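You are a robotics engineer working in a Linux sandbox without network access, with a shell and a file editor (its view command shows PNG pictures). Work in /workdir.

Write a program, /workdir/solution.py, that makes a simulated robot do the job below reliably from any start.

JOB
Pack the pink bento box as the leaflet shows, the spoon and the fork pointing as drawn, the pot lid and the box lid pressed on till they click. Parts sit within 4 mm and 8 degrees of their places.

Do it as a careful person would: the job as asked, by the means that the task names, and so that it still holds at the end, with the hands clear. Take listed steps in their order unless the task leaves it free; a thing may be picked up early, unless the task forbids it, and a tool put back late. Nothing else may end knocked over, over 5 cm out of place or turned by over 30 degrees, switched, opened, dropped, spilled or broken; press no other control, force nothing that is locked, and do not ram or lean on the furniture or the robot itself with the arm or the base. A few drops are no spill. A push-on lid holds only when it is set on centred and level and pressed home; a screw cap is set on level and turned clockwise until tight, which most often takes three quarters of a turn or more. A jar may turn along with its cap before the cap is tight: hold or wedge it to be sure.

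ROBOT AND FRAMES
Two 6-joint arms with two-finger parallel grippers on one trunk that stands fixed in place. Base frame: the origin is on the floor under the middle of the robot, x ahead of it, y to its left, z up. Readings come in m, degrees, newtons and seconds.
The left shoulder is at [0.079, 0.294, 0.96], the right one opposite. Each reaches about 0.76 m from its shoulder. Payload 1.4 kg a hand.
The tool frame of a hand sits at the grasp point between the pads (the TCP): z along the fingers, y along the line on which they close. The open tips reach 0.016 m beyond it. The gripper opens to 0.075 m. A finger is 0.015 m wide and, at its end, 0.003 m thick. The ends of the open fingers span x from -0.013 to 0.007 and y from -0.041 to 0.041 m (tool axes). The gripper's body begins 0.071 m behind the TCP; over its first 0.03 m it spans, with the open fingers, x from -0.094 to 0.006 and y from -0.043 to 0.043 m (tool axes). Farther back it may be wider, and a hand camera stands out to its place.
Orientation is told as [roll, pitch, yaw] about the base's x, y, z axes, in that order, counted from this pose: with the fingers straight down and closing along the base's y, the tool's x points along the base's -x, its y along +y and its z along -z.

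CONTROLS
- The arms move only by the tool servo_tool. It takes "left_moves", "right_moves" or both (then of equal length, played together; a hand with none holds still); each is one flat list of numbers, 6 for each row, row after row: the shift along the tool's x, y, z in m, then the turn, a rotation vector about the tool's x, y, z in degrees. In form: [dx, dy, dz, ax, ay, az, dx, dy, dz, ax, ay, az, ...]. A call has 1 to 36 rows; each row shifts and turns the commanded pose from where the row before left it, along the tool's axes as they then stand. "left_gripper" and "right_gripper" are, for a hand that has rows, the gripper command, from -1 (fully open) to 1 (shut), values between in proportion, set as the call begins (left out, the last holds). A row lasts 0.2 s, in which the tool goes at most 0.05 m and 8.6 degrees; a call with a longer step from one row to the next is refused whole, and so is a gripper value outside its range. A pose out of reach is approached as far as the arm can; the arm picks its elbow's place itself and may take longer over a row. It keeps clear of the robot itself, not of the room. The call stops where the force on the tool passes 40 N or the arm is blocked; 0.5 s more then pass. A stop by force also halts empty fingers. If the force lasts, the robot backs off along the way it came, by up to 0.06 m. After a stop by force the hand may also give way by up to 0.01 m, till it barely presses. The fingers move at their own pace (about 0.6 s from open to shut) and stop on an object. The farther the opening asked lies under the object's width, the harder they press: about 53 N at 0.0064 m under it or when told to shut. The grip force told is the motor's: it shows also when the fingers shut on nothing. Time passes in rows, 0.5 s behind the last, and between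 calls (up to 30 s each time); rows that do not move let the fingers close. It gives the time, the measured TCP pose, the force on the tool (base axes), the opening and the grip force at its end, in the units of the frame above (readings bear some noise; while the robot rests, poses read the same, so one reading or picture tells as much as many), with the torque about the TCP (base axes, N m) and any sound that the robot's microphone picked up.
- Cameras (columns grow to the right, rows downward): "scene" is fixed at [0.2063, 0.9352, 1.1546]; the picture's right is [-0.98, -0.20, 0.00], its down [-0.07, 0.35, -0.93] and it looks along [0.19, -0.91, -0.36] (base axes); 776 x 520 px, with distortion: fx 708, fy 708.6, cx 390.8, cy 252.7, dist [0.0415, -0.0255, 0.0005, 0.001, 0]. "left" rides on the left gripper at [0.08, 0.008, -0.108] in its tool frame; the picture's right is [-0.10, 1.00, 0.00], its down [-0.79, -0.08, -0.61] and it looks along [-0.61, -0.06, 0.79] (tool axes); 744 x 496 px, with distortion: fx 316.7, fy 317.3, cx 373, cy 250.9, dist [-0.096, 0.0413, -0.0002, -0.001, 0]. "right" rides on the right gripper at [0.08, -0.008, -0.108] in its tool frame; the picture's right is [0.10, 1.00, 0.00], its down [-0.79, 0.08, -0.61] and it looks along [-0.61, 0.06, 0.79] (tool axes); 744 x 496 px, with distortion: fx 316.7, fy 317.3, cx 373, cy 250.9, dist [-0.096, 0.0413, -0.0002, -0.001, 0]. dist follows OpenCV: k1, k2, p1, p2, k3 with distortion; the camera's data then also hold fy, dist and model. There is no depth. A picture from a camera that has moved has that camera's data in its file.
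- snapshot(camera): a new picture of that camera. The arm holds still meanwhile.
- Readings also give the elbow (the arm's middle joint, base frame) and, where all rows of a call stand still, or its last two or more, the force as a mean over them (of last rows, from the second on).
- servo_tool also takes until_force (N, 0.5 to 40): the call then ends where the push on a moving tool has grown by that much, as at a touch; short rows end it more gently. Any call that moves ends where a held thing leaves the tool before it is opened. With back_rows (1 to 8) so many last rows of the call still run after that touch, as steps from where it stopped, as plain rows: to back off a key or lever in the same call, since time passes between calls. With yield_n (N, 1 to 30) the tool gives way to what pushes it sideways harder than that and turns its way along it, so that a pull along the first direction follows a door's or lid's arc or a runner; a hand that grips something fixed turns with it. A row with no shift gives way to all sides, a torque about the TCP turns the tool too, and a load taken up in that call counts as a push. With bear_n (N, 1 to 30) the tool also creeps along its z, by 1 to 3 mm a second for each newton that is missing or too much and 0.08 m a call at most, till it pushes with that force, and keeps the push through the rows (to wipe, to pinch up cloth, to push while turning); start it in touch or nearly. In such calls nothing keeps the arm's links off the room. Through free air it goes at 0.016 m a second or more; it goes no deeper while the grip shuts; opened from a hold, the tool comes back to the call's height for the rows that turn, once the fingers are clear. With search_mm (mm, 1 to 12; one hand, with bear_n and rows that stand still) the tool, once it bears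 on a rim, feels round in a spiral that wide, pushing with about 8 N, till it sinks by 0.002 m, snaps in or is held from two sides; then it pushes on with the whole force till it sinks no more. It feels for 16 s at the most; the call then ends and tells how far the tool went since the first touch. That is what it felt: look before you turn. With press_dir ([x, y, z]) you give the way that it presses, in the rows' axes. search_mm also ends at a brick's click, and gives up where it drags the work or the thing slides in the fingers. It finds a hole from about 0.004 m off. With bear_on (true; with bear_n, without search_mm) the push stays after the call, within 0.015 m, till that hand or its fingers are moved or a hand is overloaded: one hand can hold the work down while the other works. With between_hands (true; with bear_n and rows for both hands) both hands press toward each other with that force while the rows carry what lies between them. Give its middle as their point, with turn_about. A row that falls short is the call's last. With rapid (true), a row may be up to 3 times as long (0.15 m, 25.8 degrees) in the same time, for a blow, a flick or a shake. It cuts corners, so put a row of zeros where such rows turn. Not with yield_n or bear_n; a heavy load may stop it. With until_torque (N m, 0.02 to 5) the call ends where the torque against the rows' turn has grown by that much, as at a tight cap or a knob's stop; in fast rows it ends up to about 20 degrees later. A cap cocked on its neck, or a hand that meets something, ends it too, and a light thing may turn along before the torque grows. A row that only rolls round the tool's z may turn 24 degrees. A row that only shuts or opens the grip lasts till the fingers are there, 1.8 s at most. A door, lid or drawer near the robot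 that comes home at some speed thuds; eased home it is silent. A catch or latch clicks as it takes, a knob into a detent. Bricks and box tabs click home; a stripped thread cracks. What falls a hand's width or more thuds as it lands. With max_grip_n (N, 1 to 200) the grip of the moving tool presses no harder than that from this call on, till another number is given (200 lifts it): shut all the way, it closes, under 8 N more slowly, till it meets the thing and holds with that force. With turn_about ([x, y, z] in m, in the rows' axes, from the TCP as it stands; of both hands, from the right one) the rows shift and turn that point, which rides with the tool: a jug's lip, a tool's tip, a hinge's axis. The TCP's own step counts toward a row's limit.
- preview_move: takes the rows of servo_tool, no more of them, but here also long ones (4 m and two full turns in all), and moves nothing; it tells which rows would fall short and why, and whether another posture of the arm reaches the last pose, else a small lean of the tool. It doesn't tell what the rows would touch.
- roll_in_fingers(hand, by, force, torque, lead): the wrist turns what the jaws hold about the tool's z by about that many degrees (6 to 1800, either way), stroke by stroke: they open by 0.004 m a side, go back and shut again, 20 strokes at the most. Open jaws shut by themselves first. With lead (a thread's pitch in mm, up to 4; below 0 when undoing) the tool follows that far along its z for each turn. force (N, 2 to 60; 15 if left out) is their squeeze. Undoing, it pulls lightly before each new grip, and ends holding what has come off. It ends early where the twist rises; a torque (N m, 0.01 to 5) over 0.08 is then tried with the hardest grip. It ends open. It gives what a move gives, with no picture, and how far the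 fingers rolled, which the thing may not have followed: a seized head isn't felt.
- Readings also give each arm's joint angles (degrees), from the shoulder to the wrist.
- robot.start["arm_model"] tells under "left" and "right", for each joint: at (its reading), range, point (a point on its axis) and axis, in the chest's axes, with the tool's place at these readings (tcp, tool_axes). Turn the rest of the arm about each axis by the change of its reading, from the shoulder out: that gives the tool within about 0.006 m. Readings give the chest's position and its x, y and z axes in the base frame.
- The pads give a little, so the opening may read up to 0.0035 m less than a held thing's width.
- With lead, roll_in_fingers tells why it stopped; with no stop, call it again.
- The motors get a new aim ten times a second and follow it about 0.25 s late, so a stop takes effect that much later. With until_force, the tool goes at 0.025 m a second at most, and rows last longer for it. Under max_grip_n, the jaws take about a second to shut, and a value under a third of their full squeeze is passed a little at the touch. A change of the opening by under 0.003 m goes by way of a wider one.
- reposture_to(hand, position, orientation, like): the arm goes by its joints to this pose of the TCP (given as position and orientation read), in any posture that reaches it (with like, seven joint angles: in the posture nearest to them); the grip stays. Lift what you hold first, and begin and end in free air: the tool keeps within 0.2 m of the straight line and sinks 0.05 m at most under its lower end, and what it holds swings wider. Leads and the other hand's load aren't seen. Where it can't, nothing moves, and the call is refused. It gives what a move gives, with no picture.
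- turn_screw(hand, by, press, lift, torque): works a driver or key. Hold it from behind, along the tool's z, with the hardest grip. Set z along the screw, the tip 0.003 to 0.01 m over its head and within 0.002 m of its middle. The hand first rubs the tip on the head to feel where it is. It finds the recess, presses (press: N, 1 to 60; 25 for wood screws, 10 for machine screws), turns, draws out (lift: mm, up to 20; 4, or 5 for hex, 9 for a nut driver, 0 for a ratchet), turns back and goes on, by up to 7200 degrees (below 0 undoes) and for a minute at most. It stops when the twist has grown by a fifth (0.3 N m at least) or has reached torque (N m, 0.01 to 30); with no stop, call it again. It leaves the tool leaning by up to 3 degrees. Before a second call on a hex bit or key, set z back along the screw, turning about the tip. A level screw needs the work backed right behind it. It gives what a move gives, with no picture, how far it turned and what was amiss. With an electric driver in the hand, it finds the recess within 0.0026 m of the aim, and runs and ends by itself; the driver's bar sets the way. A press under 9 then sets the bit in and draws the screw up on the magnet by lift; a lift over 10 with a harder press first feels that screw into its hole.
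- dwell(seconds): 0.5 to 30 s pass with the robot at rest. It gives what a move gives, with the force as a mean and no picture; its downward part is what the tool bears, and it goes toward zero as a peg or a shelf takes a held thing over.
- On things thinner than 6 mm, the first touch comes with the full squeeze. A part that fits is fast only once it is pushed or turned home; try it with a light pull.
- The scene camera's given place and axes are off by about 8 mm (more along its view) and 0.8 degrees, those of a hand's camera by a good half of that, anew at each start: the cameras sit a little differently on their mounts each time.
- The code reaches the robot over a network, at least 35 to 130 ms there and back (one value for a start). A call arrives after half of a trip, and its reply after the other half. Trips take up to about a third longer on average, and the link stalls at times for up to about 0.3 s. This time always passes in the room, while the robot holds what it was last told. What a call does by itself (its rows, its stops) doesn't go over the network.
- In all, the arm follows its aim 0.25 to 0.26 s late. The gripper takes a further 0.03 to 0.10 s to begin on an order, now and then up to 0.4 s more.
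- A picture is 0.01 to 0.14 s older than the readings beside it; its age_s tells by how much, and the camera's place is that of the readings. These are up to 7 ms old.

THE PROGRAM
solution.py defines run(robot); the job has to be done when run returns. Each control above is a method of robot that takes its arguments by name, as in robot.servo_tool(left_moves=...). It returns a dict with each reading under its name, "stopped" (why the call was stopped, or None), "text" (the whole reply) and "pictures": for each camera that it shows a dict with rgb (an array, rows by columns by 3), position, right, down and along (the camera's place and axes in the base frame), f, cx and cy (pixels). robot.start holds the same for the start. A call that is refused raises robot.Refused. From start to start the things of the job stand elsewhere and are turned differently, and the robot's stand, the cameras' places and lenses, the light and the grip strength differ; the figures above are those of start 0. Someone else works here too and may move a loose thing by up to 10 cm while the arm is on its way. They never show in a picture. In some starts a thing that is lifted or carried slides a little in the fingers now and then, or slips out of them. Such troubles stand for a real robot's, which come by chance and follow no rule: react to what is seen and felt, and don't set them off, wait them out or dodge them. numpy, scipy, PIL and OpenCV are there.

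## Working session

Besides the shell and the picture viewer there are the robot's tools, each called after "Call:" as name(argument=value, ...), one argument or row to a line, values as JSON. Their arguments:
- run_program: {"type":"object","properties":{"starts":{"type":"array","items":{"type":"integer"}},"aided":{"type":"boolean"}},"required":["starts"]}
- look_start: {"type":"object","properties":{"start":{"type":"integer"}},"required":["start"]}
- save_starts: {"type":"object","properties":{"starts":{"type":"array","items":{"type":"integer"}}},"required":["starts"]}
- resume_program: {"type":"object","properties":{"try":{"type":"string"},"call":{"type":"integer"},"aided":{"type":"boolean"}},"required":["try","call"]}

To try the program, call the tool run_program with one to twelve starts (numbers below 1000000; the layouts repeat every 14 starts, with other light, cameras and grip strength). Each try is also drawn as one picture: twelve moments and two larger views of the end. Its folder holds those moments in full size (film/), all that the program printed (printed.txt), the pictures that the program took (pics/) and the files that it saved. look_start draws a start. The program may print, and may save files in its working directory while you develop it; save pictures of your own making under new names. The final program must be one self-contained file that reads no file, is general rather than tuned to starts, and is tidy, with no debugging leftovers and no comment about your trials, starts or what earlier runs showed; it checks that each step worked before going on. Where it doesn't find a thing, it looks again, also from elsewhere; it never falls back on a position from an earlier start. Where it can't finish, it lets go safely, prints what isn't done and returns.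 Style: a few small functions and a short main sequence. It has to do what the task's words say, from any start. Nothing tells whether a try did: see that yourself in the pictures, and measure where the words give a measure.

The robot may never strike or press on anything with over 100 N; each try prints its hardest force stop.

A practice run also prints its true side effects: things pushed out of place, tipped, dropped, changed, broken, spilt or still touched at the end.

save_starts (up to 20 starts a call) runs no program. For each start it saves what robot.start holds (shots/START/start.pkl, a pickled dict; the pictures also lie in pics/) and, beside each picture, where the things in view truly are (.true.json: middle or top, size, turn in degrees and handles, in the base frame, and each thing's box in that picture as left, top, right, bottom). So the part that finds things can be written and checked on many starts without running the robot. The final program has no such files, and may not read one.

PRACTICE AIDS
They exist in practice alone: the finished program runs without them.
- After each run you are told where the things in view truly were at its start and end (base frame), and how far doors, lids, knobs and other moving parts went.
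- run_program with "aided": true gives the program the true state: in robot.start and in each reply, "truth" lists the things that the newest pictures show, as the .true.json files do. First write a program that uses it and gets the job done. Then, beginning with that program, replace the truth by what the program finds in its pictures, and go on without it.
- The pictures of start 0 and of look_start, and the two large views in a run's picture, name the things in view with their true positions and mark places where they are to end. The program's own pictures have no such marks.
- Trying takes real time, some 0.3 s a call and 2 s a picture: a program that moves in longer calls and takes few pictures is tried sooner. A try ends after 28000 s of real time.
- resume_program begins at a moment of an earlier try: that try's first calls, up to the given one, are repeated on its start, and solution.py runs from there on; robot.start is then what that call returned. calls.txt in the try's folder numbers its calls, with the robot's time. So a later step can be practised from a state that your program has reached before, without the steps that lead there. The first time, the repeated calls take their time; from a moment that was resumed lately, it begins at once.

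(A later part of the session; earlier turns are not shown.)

```bash
cd /workdir/tmp; cat harness.py x5.py ed.py rep.py st.py dev.py t2.py
```

```text
import pickle, time, os, glob, traceback, builtins
def print(*a,**k):
    with open('log.txt','a') as f: builtins.print(*a,file=f)
np.set_printoptions(suppress=True,linewidth=200,precision=1,legacy='1.25')
NAME={'pink bento box':'box','long white divider':'long divider','short teal divider':'short divider','rice roll':'roll','white sauce pot':'pot','yellow fluted cup':'cup','green pot lid':'pot lid','cherry tomato':'tomato','cream cutlery deck':'deck','orange baby fork':'fork','blue baby spoon':'spoon','teal bento lid':'lid','blue tray':'blue tray','yellow tray':'yellow tray','bento box leaflet':'leaflet'}
def tpose(t): return frame(*t['centre'][:2],t['foot_top_z'][0],yaw=t['yaw'])
def e6(M): return step_of(M)*np.r_[[1e3]*3,[57.3]*3]
def p6(M): return np.r_[M[:3,3]*1e3,angles_of(M)]
def f1(v): return '['+' '.join(f'{x:.1f}' for x in v)+']'
def note(r): return ' '.join([r['stopped'] or '']+[l for l in r['text'].split('\n') if not l.startswith(('time','left','right','chest')) and l.strip()]).strip()
class Spy:
    def __init__(s,robot): s.r=robot;s.start=robot.start;s.n=s.last=0;s.calls=[];s.shots=[];s.truth=None;s.scene=None;s.Refused=robot.Refused
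    def __getattr__(s,name):
        def call(**k):
            r=getattr(s.r,name)(**k);s.n+=1
            if name!='snapshot':
                s.last=s.n
                if note(r): print(f'   [{s.n}] !!',note(r)[:300])
            s.calls.append((s.n,name,k,{a:b for a,b in r.items() if a!='pictures'}))
            if name=='snapshot':
                s.truth=r.get('truth');p=dict(r['pictures'][k['camera']]);p['rgb']=cv2.imencode('.png',np.asarray(p['rgb'],'u1'))[1]
                s.shots.append(dict(n=s.n,cam=k['camera'],pic=p,truth=s.truth,**dump(s.scene)));s.shots[-1]['read']={a:b for a,b in s.shots[-1]['read'].items()}
            return r
        return call
def dump(sc): return dict(read={k:v for k,v in sc.arms[0].state.items() if k not in('pictures','truth')},arms=[(a.mount,a.errors,a.gains) for a in sc.arms],trail=[a.trail.copy() for a in sc.arms],things=[(t.name,t.pose.copy()) for t in sc.things])
def restore(sc,d):
    for a,(m,e,g) in zip(sc.arms,d['arms']): a.mount,a.errors,a.gains=m,e,g
    sc.things=[Thing(n,p) for n,p in d['things']]
    for a,t in zip(sc.arms,d.get('trail',[])): a.trail=t
def finish(spy): pickle.dump(dict(calls=spy.calls,shots=spy.shots,end=dump(spy.scene)),open('log.pkl','wb'))
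def compare(sc,T):
    out=[]
    for th in sc.things:
        c=[t for t in T if NAME.get(t['name'])==th.name]
        if not c: out.append(f'{th.name} ?');continue
        t=min(c,key=lambda t:norm(th.pose[:2,3]-t['centre'][:2]));e=e6(inv(tpose(t))@th.pose)
        if norm(e[:2])>6 or abs(wrap(e[5],360 if th.name=='box' else th.kind.period or 1))>5: out.append(f"{th.name} {norm(e[:2]):.0f}"+(f"/{wrap(e[5],360 if th.name=='box' else th.kind.period):.0f}" if th.kind.period else ''))
    print('STOCK',len(sc.things),', '.join(out))
def tr(name,near=None):
    c=[t for t in SPY.truth or [] if NAME.get(t['name'])==name]
    if not c: return None
    return min(c,key=lambda t:norm(np.array(t['centre'][:2])-(near[:2,3] if near is not None else 0)))
def rel(name,near,place):
    t,b=tr(name,near),tr('box')
    if not t or not b: return '?'
    M=inv(tpose(b))@tpose(t);return f"{f1((M-place)[:3,3]*1e3)} yaw {wrap(yaw_of(M)-yaw_of(place),KINDS[name].period or 1e-9):.1f} tilt {t['tilt']}"
def terr(th):
    t=tr(th.name,th.pose)
    if not t: return '?'
    return f"{f1(e6(inv(like(tpose(t),th.pose,th.kind.period))@th.pose))} tilt {t['tilt']}"
def cp(tag,**extra):
    d=dump(SPY.scene);d['extra']=extra;d['n']=SPY.last;pickle.dump(d,open(f'cp_{SPY.last}.pkl','wb'));print(f'== {tag} call {SPY.last} t={d["read"]["time"]:.0f} cpu={time.process_time():.0f}')
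def begin(robot):
    global SPY
    cv2.setNumThreads(1)
    SPY=Spy(robot);sc=SPY.scene=Scene(SPY)
    if robot.start['time']>0:
        for f in sorted(glob.glob('/workdir/runs/*/cp_*.pkl'),reverse=True)[:3000]:
            d=pickle.load(open(f,'rb'))
            if abs(d['read']['time']-robot.start['time'])<3 and all(norm(np.array(d['read'][k])-robot.start[k])<.002 for k in('left_position','right_position')):
                restore(sc,d);SPY.n=SPY.last=d['n'];print('resumed',f,d['read']['time'],robot.start['time']);return sc,d['extra']
        raise SystemExit('no checkpoint')
    return sc,None
_refit,_fit,_plan,_pick=refit,fit,plan,pick
LASTFITS=[]
def fit(view,edges,guess,*a):
    f=_fit(view,edges,guess,*a);LASTFITS.append((guess,f));return f
def refit(scene,view,thing,covariance,guess=None,reach=12):
    f=_refit(scene,view,thing,covariance,guess,reach);g=thing.pose if guess is None else guess
    if not QUIET or thing.name=='box': print(f"   [{SPY.n}] fit {thing.name} {f.score:.2f}/{f.seen:.2f} moved {f1(e6(inv(g)@f.pose))} true {terr(Thing(thing.name,f.pose))}")
    SPY.shots[-1].setdefault('fits',[]).append((thing.name,g,tuple(f),dump(scene)['things'])+((thing,) if QUIET else ()));return f
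def plan(scene,thing,goal):
    m,stop=_plan(scene,thing,goal);g=goal if stop is None else stop
    if m.cost<np.inf:
        a=m.pick.arm;A,B=thing.pose@m.pick.turn@m.pick.grasp,g@m.place.turn@m.place.grasp
        print(f"  plan {thing.name} {a.name} {m.pick.cost:.1f} {p6(A).round()} b{a.posture(A).bend:.0f} -> {m.place.cost:.1f} {p6(B).round()} b{a.posture(B).bend:.0f}",'STOP' if stop is not None else '')
    return m,stop
def pick(scene,thing,way):
    h=_pick(scene,thing,way);print(f"   [{SPY.n}] gripped w {way.arm.opening*1e3:.1f} slid {f1(e6(h@way.grasp))}");return h
def sc_(c,tag): a=c.arm;print(f"   [{SPY.n}] {tag} off {f1(c.offset)} F {f1(a.reading('contact_force'))} w {a.opening*1e3:.1f}")
_go,_look,_release=Carry.go,Carry.look,Carry.release
def go(c,touching=False,push=0,**o): r=_go(c,touching,push,**o);sc_(c,'go'+'T'*touching+(f' P{push}' if push else '')+' '+' '.join(f'{k[0] if k!="yaw" else k}{v:.1f}' for k,v in o.items()));return r
def look(c,*a,**k):
    h=c.held;LASTFITS.clear()
    try: return _look(c,*a,**k)
    finally:
        (g,f),(_,s),(_,s2)=LASTFITS[:3]
        SPY.shots[-1].setdefault('fits',[]).insert(0,(c.thing.name,c.thing.pose,(c.thing.pose,f.score,f.seen,None),dump(c.scene)['things']));SPY.shots[-1]['carry']=dict(name=c.thing.name,guess=g,held0=h,held=c.held,gripped=c.gripped,place=c.place.copy(),box=c.box and c.box.pose,offset=c.offset)
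        sc_(c,f'look {f.score:.2f},{s.score:.2f},{s2.score:.2f}/{f.seen:.2f} {f1(e6(c.held@inv(h)))}{" SLID" if c.held is c.gripped and c.held is not h else ""} true '+(rel(c.thing.name,c.thing.pose,c.place) if c.box else terr(c.thing)))
def release(c):
    if c.box and c.thing.name in WATCH: c.arm.shoot();sc_(c,'before release true '+rel(c.thing.name,c.goal,c.place))
    _release(c)
WATCH=['roll','pot','cup','tomato']
Carry.go,Carry.look,Carry.release=go,look,release
_inspect,_shift=inspect,shift
def inspect(sc,arm,packed):
    global QUIET
    QUIET=True;m=_inspect(sc,arm,packed);QUIET=False;F={id(x[4]):x for x in SPY.shots[-1].get('fits',[])};SPY.shots[-1]['packed']=[(sc.things.index(t),p) for t,p in packed.items()]
    out=[]
    for t,p in packed.items():
        if id(t) in F and (t is list(packed)[-1] or t.name in LOOSE and F[id(t)][2][2]>.4):
            out.append(f"{t.name} {F[id(t)][2][1]:.2f}/{F[id(t)][2][2]:.2f} {f1(m[t]@sc.box.pose[:2,:2]*1e3) if t in m else '-'}={rel(t.name,sc.box.pose@p,p).split(' yaw')[0]}")
    SPY.shots[-1]['fits']=[x[:4] for x in SPY.shots[-1].get('fits',[])]
    print(f'   [{SPY.n}] INSPECT {arm.name[0]}','; '.join(out));return m
def shift(sc,th,miss): print('  SHIFT',th.name,f1(miss@sc.box.pose[:2,:2]*1e3));_shift(sc,th,miss)
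QUIET=False
def run(robot):
    sc,ex=begin(robot)
    try:
        if ex is None:
            survey(sc);compare(sc,[t for s in SPY.shots for t in s['truth'] or []]);ex=dict(i=-1,packed=[]);cp('surveyed',**ex)
        if ex['i']<0: station_box(sc)
        packed={sc.things[k]:place_of(STEPS[j]) for j,k in enumerate(ex['packed'])}
        for i in range(max(ex['i'],0),LAST+1):
            cp(f'step {i} {STEPS[i].name if i<14 else ""}',i=i,packed=[sc.things.index(t) for t in packed])
            if i==LAST: break
            pack(sc,STEPS[i],packed);th=list(packed)[-1];print('  END',th.name,rel(th.name,th.pose,place_of(STEPS[i])))
            if i==9: print('  ALL',' '.join(rel(t.name,sc.box.pose@p,p).split(' yaw')[0] for t,p in packed.items()))
    except Exception: print('FAIL',traceback.format_exc()[-700:])
    finally:
        for a in sc.arms: a.park()
        finish(SPY)
LAST=14
def sub(f,a,b,count=1):
    f='/workdir/tmp/'+(f if '/' in f or not f[1:3].count('_') else 'src/'+f)
    s=open(f).read();assert a in s,(f,a);assert count!=1 or s.count(a)==1,('many',f,a);open(f,'w').write(s.replace(a,b))
def between(f,a,b,new):
    f='/workdir/tmp/'+(f if '/' in f or not f[1:3].count('_') else 'src/'+f)
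    s=open(f).read();i=s.index(a);j=s.index(b,i+1) if b else len(s);open(f,'w').write(s[:i]+new+s[j:])
import sys,glob,re,itertools
for r in sys.argv[1:]:
  for d in sorted(glob.glob(f'/workdir/runs/{r}*')):
    out=[];last=''
    for l in open(d+'/log.txt',errors='ignore'):
        l=l.strip()
        if l.startswith('=='): last=l
        if l.startswith('STOCK'): out.append(l.replace(' leaflet ?','').replace('STOCK ','S'))
        elif l.startswith('END'): out.append(re.sub(r' yaw -?0.0| tilt 0|END | 0.0(?=\])','',l).replace(' divider',''))
        elif l.startswith('SHIFT'): out.append('>'+l[6:].split(' [')[0])
        elif l.startswith('Trying'): out.append('!'+l[18:-1].replace('is not where it was','lost').replace('was not gripped','nogrip'))
        elif 'SLID' in l: out.append('SLID'+l.split(']')[0][1:])
        elif l.endswith('STOP'): out.append('stop')
        elif re.search(r'!! [^h]',l): out.append(l[:70])
        elif re.search(r'Trouble:|Error|^Stopped',l): out.append(l.replace('<run_path>.','')[:90])
        elif l.startswith('ALL'): out.append('ALL '+' '.join(f'{(float(a)**2+float(b)**2)**.5:.1f}' for a,b in re.findall(r'\[(\S+) (\S+) ',l)[2:]))
    s=';'.join(out)+';'
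    s=re.sub(r'((?:[^;]+;){1,2})\1+',lambda m:f'{len(m.group(0))//len(m.group(1))}x({m.group(1)[:-1]});',s)
    print('#',d.split('/')[-1],s,last[3:])
import sys,glob,re,numpy as np
np.set_printoptions(suppress=True,linewidth=200,precision=1)
V=lambda s:np.array(s.split(),float)
for name in sys.argv[2:]:
  print('##',name,'| plan yaw tilt bend | true-believed at looks... | before release: believed, error | end-before')
  for d in sorted(glob.glob(f'/workdir/runs/{sys.argv[1]}*')):
    cur=None
    for l in open(d+'/log.txt'):
        if m:=re.match(r'  plan (.*) (left|right) .*-> \S+ \[(.*)\] b(\d+) $',l): cur=[f"{d[-2:]} {m[2][0]} {V(m[3])[3:].astype(int)} b{m[4]}"] if m[1]==name else None;b=None
        if not cur: continue
        if m:=re.search(r'look (\S+?),.* true \[(.*?)\] yaw.* off \[(.*?)\]',l): cur.append(f"{m[1]}{V(m[2])-V(m[3])[:3]}")
        if m:=re.search(r'before release true \[(.*?)\] yaw.* off \[(.*?)\]',l): b=V(m[1]);cur.append(f"| {V(m[2])[:3]} e{b-V(m[2])[:3]}")
        if 'INSPECT' in l:
            m=[x for x in l.split(';') if name+' 0' in x or name+' 1' in x];m=m and re.search(r'(\S+) (\[.*\]|-)=\[(.*)\]',m[-1])
            if m: cur.append(f"| d{(V(m[3])-b)[:2] if b is not None else ''} end{V(m[3])[:2]} insp {m[1]} {V(m[2][1:-1])-V(m[3])[:2] if m[2]!='-' else ''}")
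            print(re.sub(r'\[ +','[',re.sub(' +',' ',' '.join(cur))));cur=None
import sys,pickle,glob,time
sys.path.insert(0,'/workdir/tmp')
for f in sorted(glob.glob('/workdir/tmp/src/[a-h]*_*.py')): exec(compile(open(f).read(),f,'exec'))
cv2.setNumThreads(1)
np.set_printoptions(suppress=True,linewidth=180,precision=2,legacy='1.25')
def tool_of(read,h): return frame(*read[h+'_position'],*read[h+'_orientation'])@DOWNWARD
def crop(v,pose,edges,size=300,label='',others=(),pad=1.15):
    u=v.project(apply(pose,np.vstack([e.corners for e in edges]))).clip([0,0],[744,496]);c=(u.min(0)+u.max(0))/2;w=max((u.max(0)-u.min(0)).max()*pad+16,50);sc=size/w
    im=cv2.warpAffine(np.clip(v.rgb,0,255).astype('u1'),np.array([[sc,0,size/2-c[0]*sc],[0,sc,size/2-c[1]*sc]]),(size,size),flags=cv2.INTER_CUBIC)
    for e in edges:
        P=edge_marks(v,pose,e,2,others)[0]
        for u in (v.project(apply(pose,P))-c)*sc+size/2: cv2.circle(im,(int(u[0]*8),int(u[1]*8)),6,(0,255,0) if e.colour not in('green','teal') else (255,0,255),-1,cv2.LINE_AA,3)
    im=np.ascontiguousarray(im[::-1,::-1]);cv2.putText(im,label,(3,14),0,.45,(0,0,0),3);cv2.putText(im,label,(3,14),0,.45,(255,255,255),1);return im
def sheet(ims,cols,f='/workdir/tmp/m0.png'):
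    ims=list(ims)+[np.zeros_like(ims[0])]*(-len(ims)%cols)
    cv2.imwrite(f,np.vstack([np.hstack(ims[i:i+cols]) for i in range(0,len(ims),cols)])[...,::-1])
def tpose(t): return frame(*t['centre'][:2],t['foot_top_z'][0],yaw=t['yaw'])
def e6(M): return step_of(M)*np.r_[[1e3]*3,[57.3]*3]
def hsv(c): return cv2.cvtColor(np.array(c,'f4').reshape(1,-1,3)/255,cv2.COLOR_RGB2HSV)[0]
_LOG={}
def load(s,run='010'):
    if (s,run) not in _LOG: _LOG[s,run]=pickle.load(open(f'/workdir/runs/{run}_start{s}/log.pkl','rb'))
    return _LOG[s,run]
def mkarms():
    A=[Arm(None,h,{}) for h in('left','right')];A[0].other,A[1].other=A[1],A[0];return A
def mkshot(A,l): 
    if l['pic']['rgb'].ndim<3: l['pic']['rgb']=cv2.imdecode(l['pic']['rgb'],1)
    return Shot([a for a in A if a.name==l['cam']][0],l['pic'],{a:(tool_of(l['read'],a.name),l['read'][a.name+'_gripper_width']) for a in A})
NAME={'pink bento box':'box','long white divider':'long divider','short teal divider':'short divider','rice roll':'roll','white sauce pot':'pot','yellow fluted cup':'cup','green pot lid':'pot lid','cherry tomato':'tomato','cream cutlery deck':'deck','orange baby fork':'fork','blue baby spoon':'spoon','teal bento lid':'lid','blue tray':'blue tray','yellow tray':'yellow tray','bento box leaflet':'leaflet'}
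def calarms(s):
    A=mkarms()
    for a,(m,e,g) in zip(A,pickle.load(open(f'/workdir/tmp/arms{s}.pkl','rb'))): a.mount,a.errors,a.gains=m,e,g
    return A
def rectify(v,M,xs,ys,sc=5):
    U,V=np.meshgrid(np.arange(*xs,1/sc),np.arange(ys[1],ys[0],-1/sc));uv=v.project(apply(M,np.stack([U,V,0*U],-1)*MM)).astype('f4')
    im=cv2.remap(np.clip(v.rgb,0,255).astype('u1'),uv,None,cv2.INTER_CUBIC)
    for x in range(xs[0]//10*10,xs[1],10):
        for y in range(ys[0]//10*10,ys[1],10): cv2.circle(im,(int((x-xs[0])*sc),int((ys[1]-y)*sc)),1 if x and y else 2,(255,0,0),-1)
    return im
class R0: start={}
def truth_scene(s):
    import json
    sc=Scene(R0);T={}
    for f in glob.glob(f'/workdir/shots/{s}/pics/*.true.json')+glob.glob(f'/workdir/shots/{s}/*.true.json'):
        d=json.load(open(f))
        for t in (d if isinstance(d,list) else d.get('things',d)): T[NAME[t['name']],tuple(t['centre'])]=t
    sc.things=[Thing(k[0],tpose(t)) for k,t in sorted(T.items())]
    sh=sc.named('short divider')[0].pose
    if not sc.named('blue tray'): sc.things.append(Thing('blue tray',frame(sh[0,3]-.115,sh[1,3]+.068,TABLE,yaw=90)))
    if not sc.named('yellow tray'): sc.things.append(Thing('yellow tray',frame(sh[0,3]-.115,sh[1,3]-.462,TABLE,yaw=90)))
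    return sc
def runlog(run):
    if run not in _LOG: _LOG[run]=pickle.load(open(glob.glob(f'/workdir/runs/{run}*/log.pkl')[0],'rb'))
    return _LOG[run]
def replay(run,n):
    l=[s for s in runlog(run)['shots'] if s['n']==n][0];sc=Scene(R0)
    for a,(m,e,g) in zip(sc.arms,l['arms']): a.mount,a.errors,a.gains=m,e,g
    sc.arms[0].state.update(l['read']);sc.things=[Thing(n,p) for n,p in l['things']];shot=mkshot(sc.arms,l)
    return sc,shot.arm,shot.arm.view(shot),l
def overlay(v,items,scale=1):
    im=cv2.resize(np.clip(v.rgb,0,255).astype('u1'),None,fx=scale,fy=scale,interpolation=cv2.INTER_CUBIC)
    for pose,edges,others in items:
        for e in edges:
            for u in (v.project(apply(pose,edge_marks(v,pose,e,2,others)[0]))+.5)*scale-.5: cv2.circle(im,(int(u[0]*8),int(u[1]*8)),5,(0,255,0) if e.colour not in('green','teal') else (255,0,255),-1,cv2.LINE_AA,3)
    return np.ascontiguousarray(im[::-1,::-1])
def showfits(run,ns,cols=2,scale=1,box=None):
    ims=[]
    for n in ns:
        sc,a,v,l=replay(run,n);items=[]
        for name,g,f,things in l.get('fits',[])[:2]:
            oth=[np.concatenate([FAR_AWAY]+[Thing(m,p).solids() for m,p in things if not(m==name and norm(p[:3,3]-g[:3,3])<.02)])];items.append((f[0],KINDS[name].edges,oth))
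        im=overlay(v,items,scale)
        if box: im=np.ascontiguousarray(im[int(box[1]*scale):int(box[3]*scale),int(box[0]*scale):int(box[2]*scale)])
        cv2.putText(im,f"{n} "+' '.join(f'{x[0]} {x[2][1]:.2f}' for x in l.get('fits',[])[:2]),(5,20),0,.6,(255,255,255),2);ims.append(im)
    sheet(ims,cols)
COL={'box':(240,130,160),'lid':(60,180,160),'deck':(230,220,170),'blue tray':(60,110,220),'yellow tray':(230,200,40),'leaflet':(255,255,255),'roll':(20,20,20),'pot':(250,250,250),'cup':(255,230,0),'pot lid':(40,160,40),'tomato':(230,20,20),'fork':(255,130,0),'spoon':(40,170,255),'long divider':(255,255,255),'short divider':(0,150,130)}
def topdown(sc,extra=(),label='',k=380):
    im=np.full((int(.85*k),int(1.3*k),3),130,'u1');px=lambda P:np.c_[(.65-P[:,1])*k,(.95-P[:,0])*k]
    for x in np.arange(.2,.9,.1): cv2.line(im,*px(np.array([[x,-.7],[x,.7]])).astype(int).tolist(),(115,115,115))
    for t in sorted(sc.things,key=lambda t:-t.kind.size[0]):
        cv2.fillConvexPoly(im,cv2.convexHull((px(t.corners())*16).astype('i4')),COL[t.name],cv2.LINE_AA,4)
    for n,p in extra: cv2.polylines(im,[cv2.convexHull((px(Thing(n,p).corners())*16).astype('i4'))],True,(255,0,0),1,cv2.LINE_AA,4)
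    cv2.putText(im,label,(4,16),0,.6,(0,0,0),2);return im
def show(items,cols=3,scale=1,box=None,k=2):
    ims=[]
    for run,n in items:
        sc,a,v,l=replay(run,n);its=[]
        for name,g,f,things,*_ in l.get('fits',[])[:k]:
            oth=[np.concatenate([FAR_AWAY]+[Thing(m,p).solids() for m,p in things if not(m==name and norm(p[:3,3]-g[:3,3])<.02)])];its.append((f[0],KINDS[name].edges,oth))
        im=overlay(v,its,scale)
        if box: im=np.ascontiguousarray(im[int(box[1]*scale):int(box[3]*scale),int(box[0]*scale):int(box[2]*scale)])
        cv2.putText(im,f"{run[-2:]}:{n} "+' '.join(f'{x[0]} {x[2][1]:.2f}' for x in l.get('fits',[])[:k]),(5,20),0,.6,(255,255,255),2);ims.append(im)
    sheet(ims,cols)
def calls(run,a,b):
    for n,name,k,r in runlog(run)['calls']:
        if a<=n<=b and name!='snapshot':
            h='left' if 'left_moves' in k else 'right';print(n,h[0],np.array(r[h+'_position'])*1e3,r[h+'_orientation'],r[h+'_contact_force'],'w',r[h+'_gripper_width']*1e3,r[h+'_gripper_force'],k.get(h+'_gripper',''),len(k[h+'_moves'])//6,r['stopped'] or '')
from dev import *
PL=[('long divider',frame(z=.003,yaw=90)),('short divider',frame(.0433,0,.003))]+[('roll',frame(x*MM,y*MM,.005)) for x in(-22.4,-63.4) for y in(27.4,-27.4)]+[('pot',frame(.0433,.0283,.004)),('cup',frame(.0433,-.0283,.004)),('pot lid',frame(.0433,.0283,.018)),('tomato',frame(.0433,-.0283,.018)),('deck',frame(z=.039)),('fork',frame(0,-.03,.042)),('spoon',frame(0,.03,.042)),('lid',frame(z=.05))]
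def d(sc,th,pose,w):
    if w.turn is None: return 'none'
    tool=pose@w.turn@w.grasp;hand=apply(tool,hand_points(w.opening,w.width))
    return f"{w.cost:4.1f} {angles_of(tool).round().astype(int)} w{w.width*1e3:.0f}+{(w.opening-w.width)*1e3:.0f} x{w.grasp[0,3]*1e3:.0f} tw{yaw_of(w.turn) if th.kind.period else 0:.0f} sl{w.arm.posture(tool).slack:.0f} b{w.arm.posture(tool).bend:.0f} rm{gap(sc.solids(pose[:3,3],.2,th),hand).min()*1e3:.0f}"
for s in map(int,sys.argv[1:]):
    sc=truth_scene(s);t0=T0=time.time();box=sc.box
    P=free_pose(sc,box,[180,165,195],STATION,[t for t in sc.things if t.name in LOOSE]);print('layout',s,'box to',P[:2,3],round(yaw_of(P)),round(time.time()-t0))
    done=[]
    for name,pl in [('box',None)]+PL:
        th=[t for t in sc.named(name) if t not in done][0];goal=P if pl is None else box.pose@pl
        for k in range(3):
            t0=time.time();m,stop=plan(sc,th,goal,'place' if pl is not None else 'stop');g=goal if stop is None else stop
            if m.cost>4.5+4*(name=='tomato') or stop is not None or k: print(f"  {name} {m.pick.arm.name[0]} | {d(sc,th,th.pose,m.pick)} | {d(sc,th,g,m.place)} | {'' if stop is None else (stop[:2,3],round(yaw_of(stop)))} {time.time()-t0:.0f}s",flush=True)
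            th.pose=g
            if stop is None: break
        done.append(th)
    print('  total',round(time.time()-T0))
```

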